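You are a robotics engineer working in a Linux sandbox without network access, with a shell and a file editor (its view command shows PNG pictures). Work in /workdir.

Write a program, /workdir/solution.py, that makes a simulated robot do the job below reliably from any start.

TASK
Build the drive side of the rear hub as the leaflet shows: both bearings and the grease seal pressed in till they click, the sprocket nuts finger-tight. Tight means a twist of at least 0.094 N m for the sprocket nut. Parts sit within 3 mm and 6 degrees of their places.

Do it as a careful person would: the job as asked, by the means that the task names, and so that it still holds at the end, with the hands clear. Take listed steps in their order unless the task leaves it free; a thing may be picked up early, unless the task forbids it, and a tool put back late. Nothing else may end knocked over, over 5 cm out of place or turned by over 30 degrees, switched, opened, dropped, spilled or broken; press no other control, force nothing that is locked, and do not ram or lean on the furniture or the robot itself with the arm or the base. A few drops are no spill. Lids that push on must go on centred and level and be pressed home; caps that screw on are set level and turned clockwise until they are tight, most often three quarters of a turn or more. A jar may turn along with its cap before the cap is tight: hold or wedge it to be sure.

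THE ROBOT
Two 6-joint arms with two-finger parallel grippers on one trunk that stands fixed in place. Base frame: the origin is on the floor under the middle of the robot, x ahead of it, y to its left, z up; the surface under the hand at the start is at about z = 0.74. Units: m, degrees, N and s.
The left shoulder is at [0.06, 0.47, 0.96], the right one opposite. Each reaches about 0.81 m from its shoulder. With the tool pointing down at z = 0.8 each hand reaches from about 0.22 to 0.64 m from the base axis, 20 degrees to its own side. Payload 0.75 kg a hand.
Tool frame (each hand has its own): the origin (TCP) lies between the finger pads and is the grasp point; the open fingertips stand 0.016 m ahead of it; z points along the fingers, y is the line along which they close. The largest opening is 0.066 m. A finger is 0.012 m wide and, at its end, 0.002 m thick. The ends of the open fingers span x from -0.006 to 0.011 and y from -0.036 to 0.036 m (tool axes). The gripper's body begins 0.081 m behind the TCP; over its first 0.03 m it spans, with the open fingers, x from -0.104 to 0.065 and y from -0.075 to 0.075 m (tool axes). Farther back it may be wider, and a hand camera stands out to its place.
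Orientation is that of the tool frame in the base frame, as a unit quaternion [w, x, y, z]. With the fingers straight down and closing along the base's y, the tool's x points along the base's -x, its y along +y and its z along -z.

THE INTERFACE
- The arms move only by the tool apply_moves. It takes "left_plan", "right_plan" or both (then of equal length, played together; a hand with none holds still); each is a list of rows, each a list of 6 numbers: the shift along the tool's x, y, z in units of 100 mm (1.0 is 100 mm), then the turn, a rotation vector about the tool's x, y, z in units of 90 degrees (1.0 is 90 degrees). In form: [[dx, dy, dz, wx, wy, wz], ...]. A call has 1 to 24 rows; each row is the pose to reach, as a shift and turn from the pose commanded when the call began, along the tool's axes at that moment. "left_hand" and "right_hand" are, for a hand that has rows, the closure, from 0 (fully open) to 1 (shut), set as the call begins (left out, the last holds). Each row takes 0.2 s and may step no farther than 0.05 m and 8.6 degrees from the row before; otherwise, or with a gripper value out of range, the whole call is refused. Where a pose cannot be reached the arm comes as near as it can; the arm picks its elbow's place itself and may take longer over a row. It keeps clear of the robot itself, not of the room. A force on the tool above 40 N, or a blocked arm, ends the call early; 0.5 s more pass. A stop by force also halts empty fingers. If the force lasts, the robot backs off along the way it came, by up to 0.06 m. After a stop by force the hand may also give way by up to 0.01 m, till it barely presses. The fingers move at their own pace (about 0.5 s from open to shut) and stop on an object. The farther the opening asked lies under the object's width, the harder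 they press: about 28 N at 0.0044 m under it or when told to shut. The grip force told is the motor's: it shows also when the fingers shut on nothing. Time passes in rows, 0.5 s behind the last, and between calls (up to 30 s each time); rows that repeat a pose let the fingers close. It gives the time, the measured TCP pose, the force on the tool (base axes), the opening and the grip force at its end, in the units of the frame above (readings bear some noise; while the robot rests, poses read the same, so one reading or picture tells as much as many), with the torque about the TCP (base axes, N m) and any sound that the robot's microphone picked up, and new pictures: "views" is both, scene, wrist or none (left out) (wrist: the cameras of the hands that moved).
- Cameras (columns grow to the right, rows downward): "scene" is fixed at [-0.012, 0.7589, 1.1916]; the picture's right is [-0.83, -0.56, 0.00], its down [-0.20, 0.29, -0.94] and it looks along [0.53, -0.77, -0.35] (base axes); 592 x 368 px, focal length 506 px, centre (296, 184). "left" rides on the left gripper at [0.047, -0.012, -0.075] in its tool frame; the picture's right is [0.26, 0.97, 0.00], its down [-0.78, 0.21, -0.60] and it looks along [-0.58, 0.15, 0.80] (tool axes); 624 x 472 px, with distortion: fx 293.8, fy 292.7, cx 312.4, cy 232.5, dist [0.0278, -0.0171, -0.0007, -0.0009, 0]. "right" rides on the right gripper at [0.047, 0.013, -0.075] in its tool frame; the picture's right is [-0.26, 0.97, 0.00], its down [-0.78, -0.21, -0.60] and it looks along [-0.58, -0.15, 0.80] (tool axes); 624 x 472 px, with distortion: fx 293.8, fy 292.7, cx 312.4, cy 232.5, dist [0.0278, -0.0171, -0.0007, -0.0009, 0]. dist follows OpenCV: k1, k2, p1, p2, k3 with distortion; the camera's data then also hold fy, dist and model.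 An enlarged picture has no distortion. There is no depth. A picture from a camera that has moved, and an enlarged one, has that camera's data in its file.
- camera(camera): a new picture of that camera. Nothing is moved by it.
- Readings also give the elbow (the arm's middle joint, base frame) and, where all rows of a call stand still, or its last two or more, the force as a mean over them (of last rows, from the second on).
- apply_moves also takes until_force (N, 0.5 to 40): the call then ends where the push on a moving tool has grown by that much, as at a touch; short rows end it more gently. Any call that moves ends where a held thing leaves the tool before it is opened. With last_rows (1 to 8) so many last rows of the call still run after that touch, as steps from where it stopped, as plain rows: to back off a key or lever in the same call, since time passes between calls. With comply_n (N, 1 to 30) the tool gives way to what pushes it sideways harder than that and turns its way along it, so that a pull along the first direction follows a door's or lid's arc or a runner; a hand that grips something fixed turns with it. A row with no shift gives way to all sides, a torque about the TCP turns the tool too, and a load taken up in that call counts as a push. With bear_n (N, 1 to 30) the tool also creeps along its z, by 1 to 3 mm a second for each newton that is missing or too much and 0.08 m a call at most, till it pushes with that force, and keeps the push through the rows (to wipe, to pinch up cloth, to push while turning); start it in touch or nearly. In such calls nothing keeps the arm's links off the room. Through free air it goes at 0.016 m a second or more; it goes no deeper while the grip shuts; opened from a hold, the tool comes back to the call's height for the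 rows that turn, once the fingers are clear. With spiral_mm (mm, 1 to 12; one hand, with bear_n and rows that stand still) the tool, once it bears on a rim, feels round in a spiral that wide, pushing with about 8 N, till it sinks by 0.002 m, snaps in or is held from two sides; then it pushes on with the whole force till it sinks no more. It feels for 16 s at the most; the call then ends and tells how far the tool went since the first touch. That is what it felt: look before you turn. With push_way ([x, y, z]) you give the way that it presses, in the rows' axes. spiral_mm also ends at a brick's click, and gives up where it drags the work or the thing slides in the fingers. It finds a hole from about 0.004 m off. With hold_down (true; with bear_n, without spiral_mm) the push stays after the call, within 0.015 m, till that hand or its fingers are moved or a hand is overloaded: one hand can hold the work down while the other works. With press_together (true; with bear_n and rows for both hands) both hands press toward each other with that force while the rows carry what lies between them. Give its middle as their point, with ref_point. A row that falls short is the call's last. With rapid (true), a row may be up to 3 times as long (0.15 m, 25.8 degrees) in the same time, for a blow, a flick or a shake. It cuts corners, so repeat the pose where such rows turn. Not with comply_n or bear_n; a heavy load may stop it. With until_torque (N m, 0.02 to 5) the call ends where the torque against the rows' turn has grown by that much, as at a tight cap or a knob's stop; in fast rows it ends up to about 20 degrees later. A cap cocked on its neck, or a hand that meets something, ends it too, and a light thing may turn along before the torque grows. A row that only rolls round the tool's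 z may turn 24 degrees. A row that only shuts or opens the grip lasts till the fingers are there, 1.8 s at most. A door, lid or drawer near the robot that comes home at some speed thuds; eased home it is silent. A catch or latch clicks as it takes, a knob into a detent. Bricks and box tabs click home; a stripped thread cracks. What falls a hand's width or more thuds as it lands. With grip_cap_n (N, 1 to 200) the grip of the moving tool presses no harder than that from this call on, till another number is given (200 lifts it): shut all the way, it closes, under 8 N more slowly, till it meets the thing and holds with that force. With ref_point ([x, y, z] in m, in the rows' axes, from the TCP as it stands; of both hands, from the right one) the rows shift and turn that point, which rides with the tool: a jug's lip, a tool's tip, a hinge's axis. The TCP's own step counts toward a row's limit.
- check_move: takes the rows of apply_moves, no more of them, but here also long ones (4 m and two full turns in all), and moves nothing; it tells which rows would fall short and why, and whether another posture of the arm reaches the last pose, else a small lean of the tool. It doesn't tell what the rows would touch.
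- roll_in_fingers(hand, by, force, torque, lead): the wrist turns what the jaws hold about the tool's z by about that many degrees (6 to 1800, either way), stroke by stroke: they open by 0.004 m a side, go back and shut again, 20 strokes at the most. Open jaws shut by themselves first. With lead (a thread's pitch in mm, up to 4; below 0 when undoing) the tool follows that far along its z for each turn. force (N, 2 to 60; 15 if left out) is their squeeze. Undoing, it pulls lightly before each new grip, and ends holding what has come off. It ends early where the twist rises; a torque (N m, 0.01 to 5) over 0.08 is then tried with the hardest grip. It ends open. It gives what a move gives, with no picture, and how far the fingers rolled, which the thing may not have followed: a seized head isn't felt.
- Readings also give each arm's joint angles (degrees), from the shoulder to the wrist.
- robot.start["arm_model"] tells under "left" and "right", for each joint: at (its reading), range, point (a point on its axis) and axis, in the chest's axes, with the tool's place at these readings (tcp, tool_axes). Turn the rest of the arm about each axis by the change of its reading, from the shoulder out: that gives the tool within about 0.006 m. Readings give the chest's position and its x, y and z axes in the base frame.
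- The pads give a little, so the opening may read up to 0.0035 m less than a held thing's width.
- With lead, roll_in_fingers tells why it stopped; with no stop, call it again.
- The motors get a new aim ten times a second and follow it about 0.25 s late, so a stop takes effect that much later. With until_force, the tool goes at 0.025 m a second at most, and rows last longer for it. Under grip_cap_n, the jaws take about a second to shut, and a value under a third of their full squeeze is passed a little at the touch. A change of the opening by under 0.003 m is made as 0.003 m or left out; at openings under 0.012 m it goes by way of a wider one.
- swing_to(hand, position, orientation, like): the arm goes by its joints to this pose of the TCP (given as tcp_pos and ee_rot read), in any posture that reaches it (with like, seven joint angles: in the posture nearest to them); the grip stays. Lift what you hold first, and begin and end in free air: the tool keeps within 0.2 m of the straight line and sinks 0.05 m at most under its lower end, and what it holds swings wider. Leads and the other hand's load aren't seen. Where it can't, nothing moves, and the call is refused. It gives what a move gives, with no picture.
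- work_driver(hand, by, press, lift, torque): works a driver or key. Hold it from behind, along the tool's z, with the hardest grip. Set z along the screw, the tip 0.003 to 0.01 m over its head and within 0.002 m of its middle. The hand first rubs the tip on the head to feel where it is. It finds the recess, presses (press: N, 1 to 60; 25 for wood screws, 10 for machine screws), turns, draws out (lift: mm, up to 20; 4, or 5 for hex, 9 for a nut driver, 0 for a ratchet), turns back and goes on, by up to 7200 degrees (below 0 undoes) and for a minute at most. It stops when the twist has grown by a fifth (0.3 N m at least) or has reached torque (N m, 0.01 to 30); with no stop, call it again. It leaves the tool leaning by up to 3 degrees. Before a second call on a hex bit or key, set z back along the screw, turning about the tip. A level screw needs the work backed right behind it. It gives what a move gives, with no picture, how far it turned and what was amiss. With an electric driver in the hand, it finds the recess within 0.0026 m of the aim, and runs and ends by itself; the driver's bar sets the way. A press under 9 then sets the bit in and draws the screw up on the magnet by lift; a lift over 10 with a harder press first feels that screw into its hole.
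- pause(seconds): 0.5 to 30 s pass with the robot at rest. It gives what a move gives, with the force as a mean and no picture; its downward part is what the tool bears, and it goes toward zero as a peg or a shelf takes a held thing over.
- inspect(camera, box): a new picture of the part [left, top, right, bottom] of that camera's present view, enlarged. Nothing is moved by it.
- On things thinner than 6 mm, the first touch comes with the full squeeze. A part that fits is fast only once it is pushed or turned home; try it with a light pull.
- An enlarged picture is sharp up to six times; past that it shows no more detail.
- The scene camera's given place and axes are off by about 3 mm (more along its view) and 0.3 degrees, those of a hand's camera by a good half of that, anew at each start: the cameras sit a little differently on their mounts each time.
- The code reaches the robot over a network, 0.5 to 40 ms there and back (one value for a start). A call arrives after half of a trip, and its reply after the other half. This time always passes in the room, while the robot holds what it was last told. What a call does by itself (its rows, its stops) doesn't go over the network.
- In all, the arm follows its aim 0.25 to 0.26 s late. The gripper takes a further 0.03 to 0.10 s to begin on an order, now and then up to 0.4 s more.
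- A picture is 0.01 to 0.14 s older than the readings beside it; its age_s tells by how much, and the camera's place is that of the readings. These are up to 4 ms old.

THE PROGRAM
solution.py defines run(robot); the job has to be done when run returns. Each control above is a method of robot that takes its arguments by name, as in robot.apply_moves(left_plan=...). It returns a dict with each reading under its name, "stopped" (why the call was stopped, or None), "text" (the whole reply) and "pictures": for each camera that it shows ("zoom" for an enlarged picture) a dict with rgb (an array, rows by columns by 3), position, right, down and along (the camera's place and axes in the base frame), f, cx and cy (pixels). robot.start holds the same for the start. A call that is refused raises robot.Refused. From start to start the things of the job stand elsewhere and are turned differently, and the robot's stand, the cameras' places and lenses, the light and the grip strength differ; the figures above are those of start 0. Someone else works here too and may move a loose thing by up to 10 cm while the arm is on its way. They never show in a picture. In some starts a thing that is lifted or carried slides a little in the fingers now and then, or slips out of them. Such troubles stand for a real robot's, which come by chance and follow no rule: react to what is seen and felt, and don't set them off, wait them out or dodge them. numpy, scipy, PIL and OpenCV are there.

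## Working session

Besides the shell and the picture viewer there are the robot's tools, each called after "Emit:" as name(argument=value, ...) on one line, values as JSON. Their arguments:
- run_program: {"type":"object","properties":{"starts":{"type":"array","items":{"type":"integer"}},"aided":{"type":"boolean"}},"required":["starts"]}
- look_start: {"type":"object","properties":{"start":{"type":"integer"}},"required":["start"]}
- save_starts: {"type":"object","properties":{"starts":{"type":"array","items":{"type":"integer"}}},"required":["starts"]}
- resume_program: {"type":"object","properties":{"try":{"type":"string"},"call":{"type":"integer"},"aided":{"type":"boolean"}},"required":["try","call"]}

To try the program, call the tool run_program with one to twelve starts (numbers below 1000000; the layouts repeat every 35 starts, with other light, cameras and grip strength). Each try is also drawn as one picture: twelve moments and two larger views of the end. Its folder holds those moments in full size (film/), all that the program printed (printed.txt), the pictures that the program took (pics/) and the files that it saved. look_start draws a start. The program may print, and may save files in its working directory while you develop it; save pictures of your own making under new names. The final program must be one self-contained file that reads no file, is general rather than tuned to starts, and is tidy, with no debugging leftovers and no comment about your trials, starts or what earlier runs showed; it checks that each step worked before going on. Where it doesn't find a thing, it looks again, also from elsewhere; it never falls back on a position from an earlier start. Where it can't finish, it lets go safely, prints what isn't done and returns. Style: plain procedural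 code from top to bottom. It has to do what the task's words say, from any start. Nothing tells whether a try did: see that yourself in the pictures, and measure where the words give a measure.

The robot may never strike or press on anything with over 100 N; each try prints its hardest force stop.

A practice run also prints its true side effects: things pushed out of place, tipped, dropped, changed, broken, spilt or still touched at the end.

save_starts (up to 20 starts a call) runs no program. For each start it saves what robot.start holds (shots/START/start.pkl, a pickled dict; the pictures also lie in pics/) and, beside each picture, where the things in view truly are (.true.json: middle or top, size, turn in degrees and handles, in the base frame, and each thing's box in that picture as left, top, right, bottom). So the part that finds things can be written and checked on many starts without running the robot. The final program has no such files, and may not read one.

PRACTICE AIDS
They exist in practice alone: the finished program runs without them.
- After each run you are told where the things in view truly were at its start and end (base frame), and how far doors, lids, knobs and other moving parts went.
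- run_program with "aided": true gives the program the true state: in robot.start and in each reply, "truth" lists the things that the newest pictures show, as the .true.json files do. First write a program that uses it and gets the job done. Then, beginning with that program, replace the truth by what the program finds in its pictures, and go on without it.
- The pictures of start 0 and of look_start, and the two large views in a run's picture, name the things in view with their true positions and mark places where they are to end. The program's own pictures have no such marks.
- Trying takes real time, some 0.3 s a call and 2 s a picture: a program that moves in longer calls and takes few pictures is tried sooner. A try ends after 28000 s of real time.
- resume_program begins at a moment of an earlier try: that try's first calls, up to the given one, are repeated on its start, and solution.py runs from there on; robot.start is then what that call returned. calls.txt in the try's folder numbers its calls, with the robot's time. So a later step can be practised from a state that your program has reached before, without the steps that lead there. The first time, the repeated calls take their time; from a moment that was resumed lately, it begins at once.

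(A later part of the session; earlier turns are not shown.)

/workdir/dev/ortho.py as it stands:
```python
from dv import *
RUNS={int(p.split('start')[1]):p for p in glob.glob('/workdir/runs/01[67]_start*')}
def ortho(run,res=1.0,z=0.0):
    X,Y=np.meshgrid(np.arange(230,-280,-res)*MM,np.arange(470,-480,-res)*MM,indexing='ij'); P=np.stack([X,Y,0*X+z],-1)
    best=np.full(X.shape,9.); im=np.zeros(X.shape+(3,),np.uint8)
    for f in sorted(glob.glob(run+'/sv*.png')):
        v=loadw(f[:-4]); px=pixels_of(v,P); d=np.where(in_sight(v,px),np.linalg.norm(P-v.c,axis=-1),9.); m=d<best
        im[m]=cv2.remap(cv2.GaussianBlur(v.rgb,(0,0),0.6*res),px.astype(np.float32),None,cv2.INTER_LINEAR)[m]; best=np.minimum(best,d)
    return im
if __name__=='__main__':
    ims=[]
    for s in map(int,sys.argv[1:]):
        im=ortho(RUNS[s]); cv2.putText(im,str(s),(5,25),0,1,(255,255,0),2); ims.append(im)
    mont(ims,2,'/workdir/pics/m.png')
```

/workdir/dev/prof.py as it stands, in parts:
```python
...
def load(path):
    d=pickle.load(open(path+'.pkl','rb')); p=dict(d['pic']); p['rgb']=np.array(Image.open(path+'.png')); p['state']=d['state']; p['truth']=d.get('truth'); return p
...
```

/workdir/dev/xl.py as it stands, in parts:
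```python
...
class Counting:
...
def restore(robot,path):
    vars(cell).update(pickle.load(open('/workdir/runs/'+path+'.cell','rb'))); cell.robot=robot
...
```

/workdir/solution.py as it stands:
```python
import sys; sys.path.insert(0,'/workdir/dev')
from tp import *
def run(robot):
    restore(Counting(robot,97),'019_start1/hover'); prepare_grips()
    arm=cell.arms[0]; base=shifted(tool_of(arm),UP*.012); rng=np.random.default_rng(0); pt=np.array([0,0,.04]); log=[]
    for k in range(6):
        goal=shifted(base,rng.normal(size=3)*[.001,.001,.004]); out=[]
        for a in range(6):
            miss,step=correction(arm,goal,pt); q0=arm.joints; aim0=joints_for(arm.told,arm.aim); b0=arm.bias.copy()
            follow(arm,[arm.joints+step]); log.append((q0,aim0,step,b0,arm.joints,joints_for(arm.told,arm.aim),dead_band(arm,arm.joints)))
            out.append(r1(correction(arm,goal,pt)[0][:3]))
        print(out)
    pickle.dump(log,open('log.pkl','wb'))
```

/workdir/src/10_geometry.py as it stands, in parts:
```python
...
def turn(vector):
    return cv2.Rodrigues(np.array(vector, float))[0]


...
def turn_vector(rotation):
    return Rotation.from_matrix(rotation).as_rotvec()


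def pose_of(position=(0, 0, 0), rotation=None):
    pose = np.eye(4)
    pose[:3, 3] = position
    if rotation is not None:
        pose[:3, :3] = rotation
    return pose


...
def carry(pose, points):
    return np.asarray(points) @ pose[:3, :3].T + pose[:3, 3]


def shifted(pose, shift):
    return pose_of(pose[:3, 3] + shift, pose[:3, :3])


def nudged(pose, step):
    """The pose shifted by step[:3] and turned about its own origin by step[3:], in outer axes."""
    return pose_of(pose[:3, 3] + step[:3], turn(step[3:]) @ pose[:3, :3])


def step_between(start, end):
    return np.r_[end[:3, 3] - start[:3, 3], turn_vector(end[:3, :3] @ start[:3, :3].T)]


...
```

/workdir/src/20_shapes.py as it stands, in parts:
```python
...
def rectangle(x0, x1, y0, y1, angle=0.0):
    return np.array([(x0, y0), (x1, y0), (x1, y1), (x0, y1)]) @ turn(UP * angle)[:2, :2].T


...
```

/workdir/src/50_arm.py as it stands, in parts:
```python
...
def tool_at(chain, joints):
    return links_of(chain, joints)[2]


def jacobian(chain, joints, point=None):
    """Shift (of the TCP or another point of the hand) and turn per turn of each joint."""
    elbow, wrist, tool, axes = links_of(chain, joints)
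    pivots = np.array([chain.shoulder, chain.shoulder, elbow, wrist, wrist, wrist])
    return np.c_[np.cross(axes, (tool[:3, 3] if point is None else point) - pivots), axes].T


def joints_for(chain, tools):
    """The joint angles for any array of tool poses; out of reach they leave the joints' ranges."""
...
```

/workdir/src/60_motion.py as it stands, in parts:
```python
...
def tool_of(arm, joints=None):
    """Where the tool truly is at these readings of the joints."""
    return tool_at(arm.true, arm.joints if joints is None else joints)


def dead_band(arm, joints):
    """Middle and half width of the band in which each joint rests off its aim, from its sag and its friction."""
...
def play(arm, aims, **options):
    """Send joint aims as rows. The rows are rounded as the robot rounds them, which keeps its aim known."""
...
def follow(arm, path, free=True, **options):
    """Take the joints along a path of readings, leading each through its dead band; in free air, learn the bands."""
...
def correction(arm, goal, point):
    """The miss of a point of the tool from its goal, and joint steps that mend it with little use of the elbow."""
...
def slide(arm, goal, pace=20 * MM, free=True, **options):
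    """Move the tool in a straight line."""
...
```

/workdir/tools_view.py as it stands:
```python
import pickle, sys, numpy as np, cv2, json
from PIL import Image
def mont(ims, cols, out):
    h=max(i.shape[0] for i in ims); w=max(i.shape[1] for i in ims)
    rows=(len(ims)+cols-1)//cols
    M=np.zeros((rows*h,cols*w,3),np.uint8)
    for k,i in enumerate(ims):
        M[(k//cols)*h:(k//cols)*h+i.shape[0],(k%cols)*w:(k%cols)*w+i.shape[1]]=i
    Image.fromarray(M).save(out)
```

Emit:
resume_program(try="019_start1", call=97, aided=true)

```text
start 1: the program ran to its end; ended at 166 s after 36 calls; force stops 0; side effects: hub tube is still touched; picture: runs/020_start1/film.png
truly, at the start (base frame, m): distance tube middle [0.356, 0.171, 0.772], turned 154.0 degrees; sealing ring middle [0.55, 0.4, 0.765], turned -90.0 degrees; cush rubber middle [0.445, 0.25, 0.759], turned -90.0 degrees; cush rubber middle [0.489, 0.302, 0.759], turned -91.0 degrees; cush rubber middle [0.445, 0.374, 0.759], turned -90.0 degrees; cush rubber middle [0.445, 0.436, 0.759], turned -90.0 degrees; flanged sleeve middle [0.273, 0.319, 0.75], turned 25.0 degrees; sprocket carrier middle [0.525, -0.085, 0.769], turned -90.0 degrees; axle collar middle [0.377, 0.344, 0.759], turned -89.0 degrees; rear sprocket middle [0.373, -0.17, 0.762], turned -90.0 degrees; hub bearing middle [0.606, 0.307, 0.753], turned 154.0 degrees; carrier bearing middle [0.604, -0.254, 0.754], turned -46.0 degrees; grease seal middle [0.459, -0.22, 0.753], turned -76.0 degrees; sprocket nut middle [0.342, 0.466, 0.754], turned -159.0 degrees; sprocket nut middle [0.353, 0.005, 0.754], turned 11.0 degrees; sprocket nut middle [0.516, 0.235, 0.754], turned 123.0 degrees
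truly, at the end (base frame, m): distance tube middle [0.478, 0.103, 0.917], turned -160.0 degrees; sealing ring middle [0.55, 0.4, 0.765], turned -90.0 degrees; cush rubber middle [0.445, 0.25, 0.759], turned -90.0 degrees; cush rubber middle [0.489, 0.302, 0.759], turned -91.0 degrees; cush rubber middle [0.445, 0.374, 0.759], turned -90.0 degrees; cush rubber middle [0.445, 0.436, 0.759], turned -90.0 degrees; flanged sleeve middle [0.273, 0.319, 0.75], turned 25.0 degrees; sprocket carrier middle [0.525, -0.085, 0.769], turned -90.0 degrees; axle collar middle [0.377, 0.344, 0.759], turned -89.0 degrees; rear sprocket middle [0.373, -0.17, 0.762], turned -90.0 degrees; hub bearing middle [0.606, 0.307, 0.753], turned 154.0 degrees; carrier bearing middle [0.604, -0.254, 0.754], turned -46.0 degrees; grease seal middle [0.459, -0.22, 0.753], turned -76.0 degrees; sprocket nut middle [0.353, 0.005, 0.754], turned 11.0 degrees; sprocket nut middle [0.516, 0.235, 0.754], turned 123.0 degrees; sprocket nut middle [0.32, 0.187, 0.754], turned -15.0 degrees
[[0.3, 0.3, -2.0], [0.1, 0.5, 0.0], [-0.6, -0.8, 0.8], [0.5, 0.4, 1.3], [-0.2, -0.7, -0.6], [-0.2, -0.7, -0.5]]
[[0.8, 0.4, -0.1], [-0.6, 0.3, -0.1], [-0.5, -0.0, 0.4], [-0.5, -0.0, 0.5], [0.6, -0.9, -0.2], [-0.1, 1.1, -0.2]]
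[[0.1, 2.2, -0.1], [0.8, -1.8, -0.6], [-0.7, 0.0, -1.5], [-1.2, 1.2, 0.9], [1.8, 1.2, -0.3], [-1.8, 0.3, -3.6]]
[[0.0, 1.1, -0.4], [0.7, -0.5, 0.5], [0.3, -0.2, 0.5], [0.4, 0.7, 0.8], [-1.0, -0.4, -2.0], [1.5, -1.0, 2.7]]
[[0.2, 1.1, 2.6], [1.0, -2.0, 0.2], [-1.2, 1.6, -4.7], [-0.4, -2.3, 1.7], [0.0, 0.4, 0.3], [-2.0, 0.3, -1.7]]
[[0.7, 1.5, -0.0], [-0.8, -0.1, -0.4], [0.2, -1.2, 0.4], [0.6, 1.3, -2.2], [-0.3, -0.2, 1.0], [0.3, -1.4, 1.2]]
```

```bash
cd /workdir/dev; cat > an.py <<'E'
from dv import *
log=pickle.load(open('/workdir/runs/020_start1/log.pkl','rb'))
print(np.round(log[0][0]/DEG), np.round(log[0][6][1]/DEG,2))
f=lambda v:' '.join(f'{x:+.2f}' for x in v/DEG)
for j in (0,1,2,3,4):
    print('joint',j,' want / daim / got / lag')
    print(' w',f(np.array([l[2][j] for l in log[:24]])))
    print(' a',f(np.array([l[5][j]-l[1][j] for l in log[:24]])))
    print(' g',f(np.array([l[4][j]-l[0][j] for l in log[:24]])))
    print(' l',f(np.array([l[4][j]-l[5][j] for l in log[:24]])))
E
python3 an.py
```

```text
[-48.  59.  29.  18.  93.  86.] [0.16 0.94 0.36 0.17 0.19 0.15]
joint 0  want / daim / got / lag
 w -0.04 +0.01 +0.02 -0.01 -0.01 -0.02 -0.04 -0.02 -0.02 -0.03 -0.03 -0.01 +0.28 +0.18 -0.21 -0.02 +0.09 +0.16 -0.34 -0.02 +0.05 +0.03 -0.07 -0.05
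 a -0.04 +0.11 +0.11 -0.09 -0.06 -0.05 -0.05 -0.02 -0.01 -0.03 -0.04 -0.01 +0.53 +0.18 -0.53 -0.02 +0.31 +0.16 -0.66 -0.02 +0.31 +0.03 -0.40 -0.05
 g -0.03 -0.01 +0.02 -0.00 +0.01 +0.00 -0.02 -0.01 +0.01 +0.00 -0.01 -0.09 +0.10 +0.40 -0.20 -0.11 -0.06 +0.21 -0.32 -0.08 +0.01 +0.11 -0.03 -0.17
 l +0.06 -0.05 -0.14 -0.06 +0.01 +0.06 +0.09 +0.10 +0.13 +0.16 +0.19 +0.11 -0.32 -0.10 +0.23 +0.14 -0.24 -0.20 +0.15 +0.09 -0.21 -0.13 +0.24 +0.12
joint 1  want / daim / got / lag
 w -1.14 +0.42 +0.18 +0.04 +0.02 +0.15 +0.25 +0.12 +0.10 +0.06 +0.05 +0.03 +0.30 -0.09 +0.10 +0.09 -0.20 +0.00 -0.04 -0.01 -0.08 -0.07 -0.05 +0.18
 a -3.01 +2.29 +0.18 +0.06 +0.00 +0.21 +0.24 +0.11 +0.10 +0.07 +0.04 +0.04 +0.29 -1.97 +2.01 +0.11 -2.11 +0.27 -0.24 -0.00 -0.18 -0.08 -0.05 +2.07
 g -1.00 +0.37 +0.33 +0.01 +0.06 +0.01 +0.17 -0.02 -0.02 +0.01 +0.53 +0.23 +0.16 -0.64 +0.25 +0.43 -0.37 +0.05 -0.06 -0.11 -0.17 -0.04 -0.24 +0.34
 l +2.60 +0.67 +0.82 +0.77 +0.83 +0.63 +0.56 +0.42 +0.30 +0.23 +0.73 +0.91 +0.78 +2.11 +0.35 +0.68 +2.42 +2.21 +2.38 +2.27 +2.29 +2.34 +2.15 +0.41
joint 2  want / daim / got / lag
 w -0.63 -0.38 -0.32 -0.26 -0.24 -0.18 -0.18 -0.16 -0.16 -0.19 -0.19 -0.02 +0.28 +0.19 -0.03 +0.11 +0.17 +0.08 +0.17 +0.15 +0.05 +0.01 +0.02 +0.02
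 a -1.37 -0.36 -0.33 -0.29 -0.21 -0.19 -0.16 -0.15 -0.18 -0.22 -0.17 -0.03 +0.63 +0.15 -0.68 +0.18 +0.20 +0.13 +0.14 +0.12 +0.04 +0.04 +0.02 +0.01
 g -1.30 -0.30 -0.41 +0.00 -0.42 +0.00 -0.08 +0.09 +0.14 +0.00 -1.14 -0.41 +0.54 +1.03 -0.57 -0.33 +0.39 -0.67 +0.09 +0.43 +0.33 +0.04 +0.01 +0.29
 l +0.28 +0.34 +0.25 +0.55 +0.34 +0.53 +0.61 +0.85 +1.17 +1.40 +0.43 +0.04 -0.05 +0.84 +0.96 +0.45 +0.65 -0.15 -0.20 +0.12 +0.41 +0.41 +0.40 +0.69
joint 3  want / daim / got / lag
 w +0.08 +0.09 +0.08 -0.20 +0.19 -0.12 -0.12 +0.26 -0.01 -0.02 -0.02 -0.02 -0.06 -0.04 +0.33 -0.06 -0.22 +0.13 -0.17 +0.24 -0.07 -0.06 +0.36 -0.13
 a +0.43 +0.10 +0.08 -0.53 +0.55 -0.46 -0.16 +0.61 -0.19 -0.09 -0.09 -0.06 -0.07 -0.08 +0.68 -0.38 -0.26 +0.44 -0.55 +0.62 -0.42 -0.08 +0.72 -0.45
 g -0.04 +0.01 +0.30 -0.38 +0.29 -0.01 -0.39 +0.29 +0.00 -0.00 -0.00 +0.02 -0.01 -0.41 +0.42 +0.17 -0.37 +0.29 -0.40 +0.33 -0.00 -0.44 +0.50 +0.07
 l -0.15 -0.24 -0.03 +0.12 -0.13 +0.32 +0.09 -0.23 -0.04 +0.05 +0.14 +0.21 +0.27 -0.06 -0.31 +0.24 +0.12 -0.03 +0.12 -0.17 +0.24 -0.11 -0.33 +0.20
joint 4  want / daim / got / lag
 w +0.88 +0.25 +0.32 +0.19 +0.22 +0.05 -0.03 +0.06 +0.28 +0.26 +0.26 -0.24 -0.10 +0.17 -0.41 -0.00 +0.29 -0.20 +0.44 +0.06 -0.24 -0.08 +0.05 +0.06
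 a +1.31 +0.21 +0.29 +0.22 +0.25 +0.07 -0.43 +0.44 +0.25 +0.23 +0.22 -0.64 -0.14 +0.59 -0.78 -0.01 +0.54 -0.58 +0.81 +0.11 -0.61 -0.06 +0.46 +0.09
 g +1.40 +0.11 +0.39 -0.04 +0.44 -0.01 -0.03 -0.29 -0.06 -0.00 +1.23 -0.14 -0.61 -0.04 -0.08 -0.09 +0.27 +0.09 +0.33 +0.04 -0.38 -0.16 -0.02 +0.23
 l +0.17 +0.07 +0.17 -0.08 +0.11 +0.03 +0.43 -0.30 -0.61 -0.85 +0.16 +0.66 +0.18 -0.45 +0.25 +0.18 -0.10 +0.57 +0.09 +0.02 +0.26 +0.15 -0.33 -0.19
```

```bash
cd /workdir/dev; cat > an.py <<'E'
from dv import *
log=pickle.load(open('/workdir/runs/020_start1/log.pkl','rb'))
c=pickle.load(open('/workdir/runs/019_start1/hover.cell','rb')); arm=c['arms'][0]
for k,l in enumerate(log[:26]):
    A=tool_at(arm.told,l[5]); d=step_between(tool_at(arm.told,l[1]),A); g=step_between(tool_at(arm.told,l[0]),tool_at(arm.told,l[4]))
    print(k,np.round(A[:3,3]/MM,2),'daim',np.round(d[:3]/MM,2),np.round(d[3:]/DEG,2),'lag',np.round((l[4]-l[5])/DEG,2))
E
python3 an.py; cd ..; python3 - <<'E'
import pickle
d=pickle.load(open('shots/1/start.pkl','rb')); print(d['text'][:1500])
E
```

```text
0 [477.93  93.91 978.99] daim [ 0.28  1.11 36.99] [-1.93 -2.26 -0.2 ] lag [ 0.06  2.6   0.28 -0.15  0.17  0.05]
1 [479.3   94.51 958.61] daim [  1.37   0.6  -20.38] [1.53 1.25 0.66] lag [-0.05  0.67  0.34 -0.24  0.07  0.44]
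2 [480.17  95.57 958.63] daim [0.86 1.06 0.02] [0.12 0.01 0.32] lag [-0.14  0.82  0.25 -0.03  0.17  0.54]
3 [478.34  93.64 959.01] daim [-1.83 -1.93  0.38] [-0.39  0.37 -0.02] lag [-0.06  0.77  0.55  0.12 -0.08  0.02]
4 [479.09  94.65 960.67] daim [0.75 1.02 1.66] [ 0.56 -0.22 -0.67] lag [ 0.01  0.83  0.34 -0.13  0.11 -0.26]
5 [477.86  93.03 959.16] daim [-1.23 -1.63 -1.51] [-0.22  0.41 -0.15] lag [ 0.06  0.63  0.53  0.32  0.03 -0.16]
6 [478.47  90.87 957.48] daim [ 0.62 -2.16 -1.68] [-0.45 -0.2   0.23] lag [0.09 0.56 0.61 0.09 0.43 0.19]
7 [479.04  92.92 957.84] daim [0.56 2.05 0.36] [ 0.67 -0.2   0.22] lag [ 0.1   0.42  0.85 -0.23 -0.3   0.1 ]
8 [478.23  92.64 957.57] daim [-0.81 -0.28 -0.26] [ 0.07  0.32 -0.29] lag [ 0.13  0.3   1.17 -0.04 -0.61 -0.21]
9 [477.64  92.33 957.89] daim [-0.59 -0.31  0.31] [-0.01  0.12  0.03] lag [ 0.16  0.23  1.4   0.05 -0.85 -0.22]
10 [476.96  92.07 958.3 ] daim [-0.68 -0.26  0.41] [-0.01  0.12  0.03] lag [ 0.19  0.73  0.43  0.14  0.16 -0.21]
11 [478.34  90.17 958.  ] daim [ 1.38 -1.9  -0.3 ] [-0.46 -0.35 -0.28] lag [ 0.11  0.91  0.04  0.21  0.66 -0.2 ]
12 [480.75  94.85 951.8 ] daim [ 2.42  4.67 -6.19] [0.57 0.6  0.36] lag [-0.32  0.78 -0.05  0.27  0.18 -0.31]
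13 [480.01  97.79 970.16] daim [-0.74  2.95 18.35] [-0.98 -0.75  0.26] lag [-0.1   2.11  0.84 -0.06 -0.45 -0.02]
14 [481.37  92.02 954.9 ] daim [  1.36  -5.77 -15.26] [ 0.76 -0.25 -0.15] lag [ 0.23  0.35  0.96 -0.31  0.25  0.16]
15 [480.01  91.36 952.51] daim [-1.36 -0.66 -2.39] [ 0.04  0.55 -0.44] lag [ 0.14  0.68  0.45  0.24  0.18 -0.25]
16 [479.77  94.91 971.86] daim [-0.24  3.55 19.35] [-1.21 -0.72  0.4 ] lag [-0.24  2.42  0.65  0.12 -0.1  -0.16]
17 [483.09  95.88 969.12] daim [ 3.32  0.98 -2.74] [ 0.1  -0.52  0.39] lag [-0.2   2.21 -0.15 -0.03  0.57  0.29]
18 [475.2   92.12 970.07] daim [-7.89 -3.77  0.95] [ 0.04  0.82 -0.2 ] lag [ 0.15  2.38 -0.2   0.12  0.09  0.3 ]
19 [476.05  93.88 970.11] daim [0.85 1.77 0.04] [ 0.57 -0.31  0.08] lag [ 0.09  2.27  0.12 -0.17  0.02  0.3 ]
20 [478.44  93.71 971.32] daim [ 2.39 -0.17  1.21] [-0.82 -0.2   0.13] lag [-0.21  2.29  0.41  0.24  0.26  0.12]
21 [478.52  93.69 971.86] daim [ 0.08 -0.02  0.54] [-0.03  0.07 -0.37] lag [-0.13  2.34  0.41 -0.11  0.15 -0.37]
22 [476.47  93.66 973.01] daim [-2.05 -0.03  1.15] [ 0.81 -0.22 -0.31] lag [ 0.24  2.15  0.4  -0.33 -0.33 -0.22]
23 [474.9   92.47 952.29] daim [ -1.57  -1.18 -20.72] [1.24 1.69 0.3 ] lag [ 0.12  0.41  0.69  0.2  -0.19 -0.  ]
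24 [477.85  93.92 948.37] daim [ 2.95  1.45 -3.93] [-0.31  0.06  0.23] lag [-0.21  0.57  0.57  0.02 -0.16  0.09]
25 [477.71  96.7  969.68] daim [-0.14  2.78 21.31] [-0.91 -1.48  0.3 ] lag [-0.23  2.61  0.36 -0.09  0.11  0.1 ]
time_s: 0.0
left_tcp_pos: [0.2823, 0.2139, 1.1245]
left_ee_rot: [-0.005, 0.0, 1.0, 0.005]
left_wrist_force: [0.5, -0.3, 0.6]
left_wrist_torque: [-0.04, -0.02, 0.01]
left_finger_gap: 0.0661
left_gripper_force: 0.0
left_joint angles: [49.0, -2.1, 0.0, 80.1, 0.1, 102.8, 49.0]
left_elbow: [0.0921, 0.433, 1.2621]
right_tcp_pos: [0.2876, -0.0199, 1.0725]
right_ee_rot: [-0.004, -0.003, 1.0, -0.007]
right_wrist_force: [0.4, 1.2, 0.6]
right_wrist_torque: [-0.02, -0.01, 0.0]
right_finger_gap: 0.0661
right_gripper_force: 0.1
right_joint angles: [63.1, 36.9, 0.0, 31.9, 0.1, 112.1, 62.8]
right_elbow: [0.163, -0.267, 1.164]
chest position: [-0.0001, -0.0001, 0.9601]
chest axes: [[1.0, 0.0004, 0.0], [-0.0004, 1.0, 0.0], [0.0, 0.0, 1.0]]
```

```bash
cd /workdir/dev; cat > an.py <<'E'
from dv import *
log=pickle.load(open('/workdir/runs/020_start1/log.pkl','rb'))
c=pickle.load(open('/workdir/runs/019_start1/hover.cell','rb')); arm=c['arms'][0]
A=np.array([tool_at(arm.told,l[5]) for l in log]); Q=np.array([l[4] for l in log]); Q0=np.array([l[0] for l in log])
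half=log[0][6][1]
def score(AA):
    J=joints_for(arm.told,AA); lag=Q-J; d=Q-Q0
    moved=np.abs(d)>0.1*DEG; r=lag+np.sign(d)*half
    out=[]
    for j in range(5):
        m=moved[:,j]; up=m&(d[:,j]>0); dn=m&(d[:,j]<0)
        out.append(np.sqrt((np.r_[r[up,j]-r[up,j].mean(),r[dn,j]-r[dn,j].mean()]**2).mean())/DEG)
    return np.array(out)
print('plain',score(A))
for qz in (1,.5,2):
  res=[]
  for o in itertools.product(np.arange(0,1,.1)*qz,repeat=3):
    B=A.copy(); B[:,:3,3]=np.round((A[:,:3,3]/MM+o)/qz)*qz*MM; s=score(B); res.append(((s/score(A)).mean(),o,s))
  res.sort(key=lambda r:r[0]); print(qz,[(round(r[0],2),np.round(r[1],1),np.round(r[2],2)) for r in res[:2]],np.median([r[0] for r in res]))
E
python3 an.py; ls ../runs | head -30; grep -l . ../runs/01[0-4]*/solution.py | head
```

```text
plain [0.0676 0.1705 0.3308 0.1191 0.2303]
1 [(1.0, array([0.2, 0.2, 0.1]), array([0.07, 0.19, 0.35, 0.12, 0.19])), (1.01, array([0.2, 0.2, 0. ]), array([0.07, 0.19, 0.36, 0.12, 0.19]))] 1.1048781068668592
0.5 [(0.97, array([0.4, 0.4, 0.4]), array([0.06, 0.2 , 0.33, 0.12, 0.19])), (0.98, array([0.4, 0.4, 0.3]), array([0.06, 0.19, 0.32, 0.12, 0.2 ]))] 1.0344380391909382
2 [(1.11, array([1.2, 1.8, 0.6]), array([0.07, 0.19, 0.42, 0.12, 0.27])), (1.11, array([1.2, 1.8, 0.4]), array([0.07, 0.2 , 0.42, 0.12, 0.27]))] 1.3860199869461618
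002_start0
003_start0
004_start7
005_start0
005_start2
005_start5
005_start7
006_start0
007_start0
008_start14
008_start16
009_start0
009_start13
009_start7
010_start0
011_start0
011_start7
012_start0
013_start0
014_start0
015_start0
015_start5
016_start2
017_start0
017_start1
017_start12
017_start13
017_start15
017_start17
017_start18
../runs/010_start0/solution.py
../runs/011_start0/solution.py
../runs/011_start7/solution.py
../runs/012_start0/solution.py
../runs/013_start0/solution.py
../runs/014_start0/solution.py
```

```bash
cd /workdir; for r in 012_start0 013_start0 014_start0; do echo "== $r"; cut -c1-220 runs/$r/solution.py | head -24; ls runs/$r | head -12 | tr '\n' ' '; done
```

```text
== 012_start0
import sys; sys.path.insert(0,'/workdir/dev')
from xl import *
def run(robot):
    xinit(robot); rng=np.random.default_rng(2)
    base={'left':np.array([-15,55,33,10,57,0])*DEG,'right':np.array([10,66,16,-20,45,20])*DEG}
    for h in HANDS: xswing(h,base[h])
    out=[]
    def rec(tag,arg): out.append((tag,arg,np.array([X.cmd[h] for h in HANDS]),np.array([xread(h) for h in HANDS])))
    rec('swing',0)
    m=np.array([1,0,0,1,1,1.])
    for name,mask,B,n in (('w1',m,1.2,1),('w3',m,1.2,3),('all1',np.ones(6),2.2,1),('all4',np.ones(6),2.2,4),('all8',np.ones(6),2.2,8)):
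        for sg in (1,-1):
            for i in range(8):
                d=rng.uniform(-.25,.25,6)*mask*DEG
                xrows(**{h:[base[h]+d-sg*B*DEG*mask*f for f in [.3,1,1]+list(np.linspace(1,0,n+1)[1:])] for h in HANDS}); rec(name,sg)
    centre={h:np.mean([o[3][k]-o[2][k] for o in out if o[0]=='all4'],0) for k,h in enumerate(HANDS)}
    for i in range(70):
        xrows(**{h:[xread(h)-centre[h]] for h in HANDS}); rec('centre',0)
        d=rng.uniform(0.15,0.7,6)*rng.choice([-1,1],6)*m*DEG
        xrows(**{h:[X.cmd[h]+d] for h in HANDS}); rec('step',d)
    for i in range(8):
        xrows(**{h:[xread(h)-centre[h]] for h in HANDS}); rec('centre2',0)
        d=np.array([0,1.5*(-1)**(i+1),0,0,0,0])*DEG
        xrows(**{h:[X.cmd[h]+d*f for f in (.4,.6,.8,1)] for h in HANDS}); rec('sh',d)
calls.txt film film.png pics printed.txt solution.py start.pkl == 013_start0
import sys; sys.path.insert(0,'/workdir/dev')
from xl import *
def run(robot):
    xinit(robot); rng=np.random.default_rng(2)
    base={'left':np.array([-15,55,33,10,57,0])*DEG,'right':np.array([10,66,16,-20,45,20])*DEG}
    for h in HANDS: xswing(h,base[h])
    out=[]
    def rec(tag,arg): out.append((tag,arg,np.array([X.cmd[h] for h in HANDS]),np.array([xread(h) for h in HANDS])))
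    rec('swing',0)
    m=np.array([1,0,0,1,1,1.])
    for name,mask,B,n in (('w1',m,1.2,1),('w3',m,1.2,3),('all1',np.ones(6),2.2,2),('all4',np.ones(6),2.2,4),('all8',np.ones(6),2.2,8)):
        for sg in (1,-1):
            for i in range(8):
                d=rng.uniform(-.25,.25,6)*mask*DEG
                xrows(**{h:[base[h]+d-sg*B*DEG*mask*f for f in [.3,1,1]+list(np.linspace(1,0,n+1)[1:])] for h in HANDS}); rec(name,sg)
    centre={h:np.mean([o[3][k]-o[2][k] for o in out if o[0]=='all4'],0) for k,h in enumerate(HANDS)}
    for i in range(70):
        xrows(**{h:[xread(h)-centre[h]] for h in HANDS}); rec('centre',0)
        d=rng.uniform(0.15,0.7,6)*rng.choice([-1,1],6)*m*DEG
        xrows(**{h:[X.cmd[h]+d] for h in HANDS}); rec('step',d)
    for i in range(8):
        xrows(**{h:[xread(h)-centre[h]] for h in HANDS}); rec('centre2',0)
        d=np.array([0,1.5*(-1)**(i+1),0,0,0,0])*DEG
        xrows(**{h:[X.cmd[h]+d*f for f in (.4,.6,.8,1)] for h in HANDS}); rec('sh',d)
calls.txt film film.png out.pkl pics printed.txt solution.py start.pkl == 014_start0
import sys; sys.path.insert(0,'/workdir/dev')
from xl import *
def run(robot):
    xinit(robot); rng=np.random.default_rng(2)
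    base={'left':np.array([-15,55,33,10,57,0])*DEG,'right':np.array([10,66,16,-20,45,20])*DEG}
    for h in HANDS: xswing(h,base[h])
    out=[]
    def rec(tag): out.append((tag,np.array([X.cmd[h] for h in HANDS]),np.array([xread(h) for h in HANDS]),np.array([X.last[h+'_wrist_force']+X.last[h+'_wrist_torque'] for h in HANDS]),X.last['time_s']))
    rec('swing'); xcall('pause',seconds=10); rec('pause')
    e=np.array([1,0,0,0,0,0.])*DEG
    for size in (0,0.002,0.01,0.03,0.1,0.3,1):
        for i in range(12):
            xrows(**{h:[base[h]+e*size*(i%2==0)] for h in HANDS}); rec(f's{size}')
    for size in (0.3,):
        for hold in (1,4):
            for i in range(12):
                xrows(**{h:[base[h]+e*size*(i%2==0)]*(1+hold) for h in HANDS}); rec(f'h{hold}')
        for n in (4,12):
            for i in range(12):
                xrows(**{h:[base[h]+e*size*(f if i%2==0 else 1-f) for f in np.arange(1,n+1)/n] for h in HANDS}); rec(f'n{n}')
        for i in range(12):
            xrows(**{h:[base[h]+e*size*(i%2==0)] for h in HANDS},extra=dict(until_force=30)); rec('uf')
    pickle.dump(out,open('out.pkl','wb'))
calls.txt film film.png out.pkl pics printed.txt solution.py start.pkl 
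```

```bash
cd /workdir; cat > solution.py <<'E'
import sys; sys.path.insert(0,'/workdir/dev')
from tp import *
def run(robot):
    restore(Counting(robot,97),'019_start1/hover')
    arm=cell.arms[0]; slide(arm,shifted(tool_of(arm),UP*.06)); out={}
    for name,d,n in (('a',[.03,-.03,-.08,.1,.08,.1],50),('b',[-.03,.03,.08,-.1,-.08,-.1],50),('c',[.1,-.1,.15,.2,-.15,.1],30)):
        d=np.array(d)*DEG; q=joints_for(arm.told,arm.aim)+np.sign(d)*2*arm_half(arm)+np.sign(d)*.5*DEG; log=[]
        for k in range(n):
            play(arm,[q+d*k]); log.append((joints_for(arm.told,arm.aim),arm.joints,arm.wrench))
        out[name]=log
    pickle.dump(out,open('log.pkl','wb'))
def arm_half(arm): return dead_band(arm,arm.joints)[1]
E
```

```text
(no output)
```

Emit:
resume_program(try="019_start1", call=97)

```text
start 1: the program ran to its end; ended at 239 s after 131 calls; force stops 0; side effects: hub tube is still touched; picture: runs/021_start1/film.png
truly, at the start (base frame, m): distance tube middle [0.356, 0.171, 0.772], turned 154.0 degrees; sealing ring middle [0.55, 0.4, 0.765], turned -90.0 degrees; cush rubber middle [0.445, 0.25, 0.759], turned -90.0 degrees; cush rubber middle [0.489, 0.302, 0.759], turned -91.0 degrees; cush rubber middle [0.445, 0.374, 0.759], turned -90.0 degrees; cush rubber middle [0.445, 0.436, 0.759], turned -90.0 degrees; flanged sleeve middle [0.273, 0.319, 0.75], turned 25.0 degrees; sprocket carrier middle [0.525, -0.085, 0.769], turned -90.0 degrees; axle collar middle [0.377, 0.344, 0.759], turned -89.0 degrees; rear sprocket middle [0.373, -0.17, 0.762], turned -90.0 degrees; hub bearing middle [0.606, 0.307, 0.753], turned 154.0 degrees; carrier bearing middle [0.604, -0.254, 0.754], turned -46.0 degrees; grease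 seal middle [0.459, -0.22, 0.753], turned -76.0 degrees; sprocket nut middle [0.342, 0.466, 0.754], turned -159.0 degrees; sprocket nut middle [0.353, 0.005, 0.754], turned 11.0 degrees; sprocket nut middle [0.516, 0.235, 0.754], turned 123.0 degrees
truly, at the end (base frame, m): distance tube middle [0.518, 0.146, 0.99], turned -160.0 degrees; cush rubber middle [0.445, 0.25, 0.759], turned -90.0 degrees; cush rubber middle [0.489, 0.302, 0.759], turned -91.0 degrees; cush rubber middle [0.445, 0.374, 0.759], turned -90.0 degrees; cush rubber middle [0.445, 0.436, 0.759], turned -90.0 degrees; flanged sleeve middle [0.273, 0.319, 0.75], turned 25.0 degrees; sprocket carrier middle [0.525, -0.085, 0.769], turned -90.0 degrees; axle collar middle [0.377, 0.344, 0.759], turned -89.0 degrees; rear sprocket middle [0.373, -0.17, 0.762], turned -90.0 degrees; carrier bearing middle [0.604, -0.254, 0.754], turned -46.0 degrees; grease seal middle [0.459, -0.22, 0.753], turned -76.0 degrees; sprocket nut middle [0.32, 0.187, 0.754], turned -15.0 degrees; rear hub middle [0.48, 0.1, 0.813], turned -90.0 degrees; hub job board middle [0.445, 0.1, 0.754], turned -90.0 degrees; leaflet middle [0.762, 0.115, 0.873], turned -94.0 degrees; bearing driver middle [0.34, 0.4, 0.78], turned -90.0 degrees
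```

```bash
cd /workdir/dev; cat > plot.py <<'E'
import numpy as np, cv2
def plot(series,w=600,h=150,title='',lim=None):
    im=np.full((h,w,3),255,np.uint8); series=[np.asarray(s,float) for s in series]
    lo,hi=lim or (min(s.min() for s in series),max(s.max() for s in series)); hi+=1e-9
    for k,s in enumerate(series):
        p=np.c_[np.linspace(5,w-5,len(s)),h-8-(s-lo)/(hi-lo)*(h-24)].astype(np.int32); c=[(220,0,0),(0,150,0),(0,0,220),(200,0,200),(0,170,170),(0,0,0)][k%6]
        cv2.polylines(im,[p],False,c,1,cv2.LINE_AA)
        for q in p: cv2.circle(im,tuple(int(x) for x in q),2,c,-1)
    cv2.putText(im,f'{title} [{lo:.2f},{hi:.2f}]',(4,12),0,.42,(0,0,0),1); cv2.rectangle(im,(0,0),(w-1,h-1),(150,150,150)); return im
E
cat > an.py <<'E'
from dv import *
from plot import plot
out=pickle.load(open('/workdir/runs/021_start1/log.pkl','rb'))
c=pickle.load(open('/workdir/runs/019_start1/hover.cell','rb')); arm=c['arms'][0]; ims=[]
for k,log in out.items():
    A=np.array([l[0] for l in log]); Q=np.array([l[1] for l in log]); lag=Q-A; m=lag.mean(0)
    E=np.array([step_between(tool_at(arm.told,a+m),tool_at(arm.told,q)) for a,q in zip(A,Q)])
    ims+= [plot(((lag-m)/DEG).T[:3],h=220,title=k+' lag j0-2'),plot(((lag-m)/DEG).T[3:],h=220,title='lag j3-5'),plot(((Q-Q[0])/DEG).T,h=220,title='q'),plot((E[:,:3]/MM).T,h=220,title='xyz'),plot((E[:,3:]/DEG).T,h=220,title='rot'),plot(np.array([l[2][:3] for l in log]).T,h=220,title='F')]
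mont(ims,3,'/workdir/pics/m.png')
E
python3 an.py
```

```text
(no output)
```

View /workdir/pics/m.png

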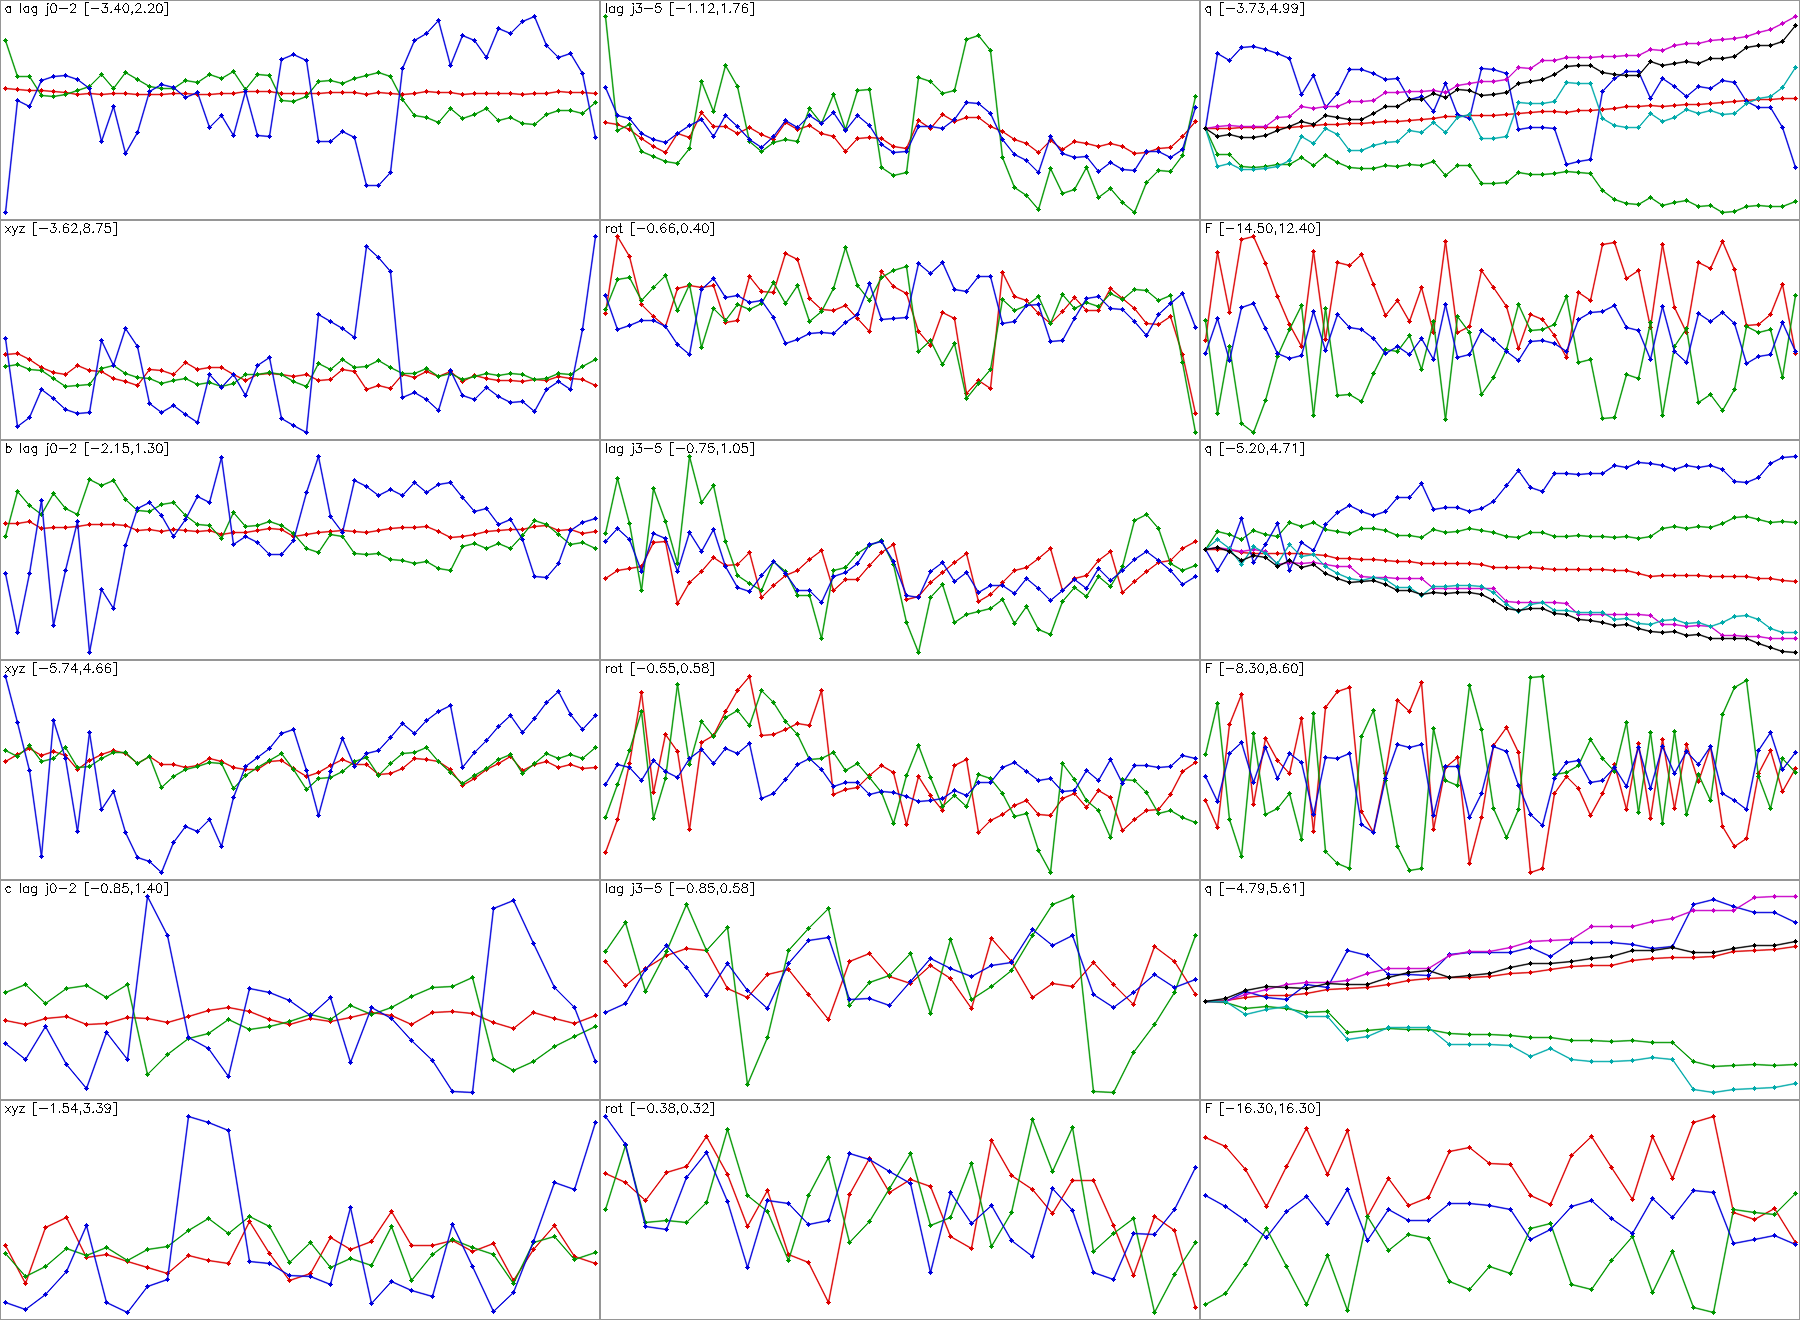

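```bash
cd /workdir/dev; cat > armsim.py <<'E'
from dv import *
import dv
class Sim:
    """play operators + OU noise on the Cartesian aim"""
    def __init__(s,arm,rng,sp=.5,sr=.15,L=10.,rho=100.,hs=1.,per_tick=False):
        s.arm,s.rng,s.sig,s.L,s.rho=arm,rng,np.r_[[sp*MM]*3,[sr*DEG]*3],L*MM,rho*MM
        s.n=rng.normal(size=6)*s.sig; s.aim=arm.aim.copy(); s.q=arm.joints.copy(); s.hs=hs*(1+.12*rng.normal(size=6)); s.off=rng.normal(size=6)*np.array([.03,.15,.15,.08,.08,.03])*DEG; s.count=0
    def go(s,tool):
        d=step_between(s.aim,tool); b=s.arm.bias; s.arm.bias=np.zeros(6); mid,half=dead_band(s.arm,s.q); s.arm.bias=b; half=half*s.hs; mid=mid+s.off
        for k in (1,2):
            a=math.exp(-(np.linalg.norm(d[:3])+s.rho*np.linalg.norm(d[3:]))/2/s.L); s.n=a*s.n+math.sqrt(1-a*a)*s.sig*s.rng.normal(size=6)
            c=joints_for(s.arm.told,nudged(nudged(s.aim,d*k/2),s.n))+mid; s.q=np.clip(s.q,c-half,c+half)
        s.q=s.q+np.clip(c-s.q,-.015*DEG,.015*DEG); s.aim=tool
    def command(s,name,**a):
        base=s.aim; s.count+=1
        for r in a[s.arm.hand+'_plan']: s.go(base@pose_of(np.array(r[:3])/10,turn(np.array(r[3:])*90*DEG)))
        s.arm.joints=s.q+s.rng.normal(size=6)*.012*DEG
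        return dict(text='',stopped=None)
if __name__=='__main__':
    out=pickle.load(open('/workdir/runs/021_start1/log.pkl','rb')); log=pickle.load(open('/workdir/runs/020_start1/log.pkl','rb'))
    out['s']=[(l[5],l[4]) for l in log]
    arm=pickle.load(open('/workdir/runs/019_start1/hover.cell','rb'))['arms'][0]; arm.held=None
    def stats(A,Q): l=(Q-A)[4:]/DEG; return np.r_[np.diff(l,axis=0).std(0),l.std(0)]
    D={k:(np.array([l[0] for l in v]),np.array([l[1] for l in v])) for k,v in out.items()}; R={k:stats(*v) for k,v in D.items()}
    for k in R: print(k,np.round(R[k],2))
    res=[]
    for sp,sr,L,rho in itertools.product((.4,.6,.8),(.08,.15,.22),(2,4,10),(100,300)):
        rng=np.random.default_rng(0); e=[]
        for k,(A,Q) in D.items():
            S=[]
            for rep in range(2):
                arm.aim=tool_at(arm.told,A[0]); arm.joints=Q[0]; s=Sim(arm,rng,sp,sr,L,rho); q=[]
                for a in A: s.go(tool_at(arm.told,a)); q.append(s.q)
                S.append(stats(A,np.array(q)))
            e.append(np.log(np.mean(S,0)/R[k]))
        res.append((np.sqrt(np.mean(np.square(e))),sp,sr,L,rho,np.round(np.mean(e,0),1)))
    for r in sorted(res,key=lambda r:r[0])[:6]: print(r)
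E
time python3 armsim.py
```

```text
a [0.03 0.27 0.96 0.15 0.52 0.21 0.03 0.48 1.31 0.17 0.7  0.28]
b [0.04 0.2  0.63 0.19 0.29 0.16 0.05 0.41 0.72 0.16 0.39 0.17]
c [0.08 0.3  0.73 0.21 0.48 0.19 0.06 0.31 0.65 0.15 0.42 0.17]
s [0.2  1.11 0.42 0.28 0.47 0.21 0.17 0.92 0.4  0.18 0.37 0.2 ]
(0.29050062735081733, 0.4, 0.15, 4, 300, array([-0.3, -0.2,  0.2, -0.4,  0.1, -0. ,  0. ,  0. ,  0.2, -0.1,  0.2,  0.2]))
(0.2961536237000794, 0.4, 0.15, 4, 100, array([-0.3, -0.2,  0.1, -0.4,  0. , -0.1,  0. ,  0. ,  0.3, -0.1,  0.2,  0.2]))
(0.31872068946933346, 0.4, 0.15, 2, 100, array([-0.3, -0. ,  0.3, -0.3,  0.3,  0.1, -0. , -0. ,  0.2, -0.1,  0.2,  0.2]))
(0.3395307623348621, 0.4, 0.15, 2, 300, array([-0.2,  0. ,  0.4, -0.2,  0.3,  0.2, -0. , -0.1,  0.2, -0.1,  0.2,  0.2]))
(0.35051268532492624, 0.6, 0.08, 4, 300, array([-0.3, -0.2,  0.2, -0.6, -0. , -0.1,  0. , -0. ,  0.2, -0.4,  0. ,  0. ]))
(0.3513974997459278, 0.6, 0.15, 4, 100, array([-0.2, -0. ,  0.3, -0.4,  0.2,  0. ,  0.1,  0.1,  0.4, -0.1,  0.3,  0.3]))
real	0m12.266s
user	0m11.852s
sys	0m0.092s
```

```bash
cd /workdir; cat > solution.py <<'E'
import sys; sys.path.insert(0,'/workdir/dev')
from tp import *
JUMP=np.array([.1,.25,.3,.35,.27,.2])*DEG
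def nudge(arm,goal,pt,gain,mode):
    tool=tool_of(arm); miss=np.r_[carry(goal,pt)-carry(tool,pt),turn_vector(goal[:3,:3]@tool[:3,:3].T)]
    W=np.r_[1/(.4*MM),1/(.4*MM),1/(.8*MM),np.ones(3)/(.6*DEG)]; J=jacobian(arm.true,arm.joints,carry(tool,pt))*W[:,None]; m=miss*W
    best=None
    for use in itertools.product((0,1),repeat=6):
        use=np.array(use); Ju=J*use; st=np.linalg.solve(Ju.T@Ju+np.eye(6)/(2*DEG)**2,Ju.T@m)
        st=np.sign(st)*np.maximum(np.abs(st),JUMP*.8)*use
        c=((m-J@st)**2).sum()+((Ju*JUMP*.35)**2).sum()
        if best is None or c<best[0]: best=(c,st)
    st=best[1]; mid,half=dead_band(arm,arm.joints); lead0=joints_for(arm.told,arm.aim)-arm.joints+mid
    keep={'centre':0*lead0,'keep':lead0,'mix':lead0*[0,1,0,0,0,0]}[mode]
    lead=np.where(st!=0,np.sign(st)*half,keep); q0=arm.joints
    play(arm,[arm.joints+st-mid+lead])
    mid,half=dead_band(arm,arm.joints); lag=arm.joints-joints_for(arm.told,arm.aim)-mid; d=arm.joints-q0; slid=np.abs(d)>.4*JUMP
    arm.bias=arm.bias+gain*(lag-np.where(slid,-np.sign(d)*half,np.clip(lag,-half,half)))
def run(robot):
    restore(Counting(robot,97),'019_start1/hover'); arm=cell.arms[0]; base0=shifted(tool_of(arm),UP*.025); pt=np.array([0,0,.016]); out={}
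    for pn,base in enumerate((base0,shifted(base0,[-.02,.018,0]))):
      for name in ('old1','old.4','centre','keep','mix'):
        rng=np.random.default_rng(0); M=[]
        for k in range(7):
            goal=shifted(base,rng.normal(size=3)*[.002,.002,.002]); slide(arm,shifted(goal,UP*.015)); slide(arm,goal,pace=5*MM); row=[correction(arm,goal,pt)[0]]
            for a in range(4):
                if name.startswith('old'):
                    b=arm.bias; follow(arm,[arm.joints+correction(arm,goal,pt)[1]]); arm.bias=b+float(name[3:])*(arm.bias-b)
                else: nudge(arm,goal,pt,.4,name)
                row.append(correction(arm,goal,pt)[0])
            M.append(row)
        M=np.array(M)/MM; lat=np.hypot(M[...,0],M[...,1]); z=np.abs(M[...,2])
        print(pn,round(arm.joints[2]/DEG),name,'lat',np.round(np.sqrt((lat**2).mean(0)),1),'z',np.round(np.sqrt((z**2).mean(0)),1),'ok',np.mean((lat[:,1:]<.7)&(z[:,1:]<1.2)).round(2))
E
```

```text
(no output)
```

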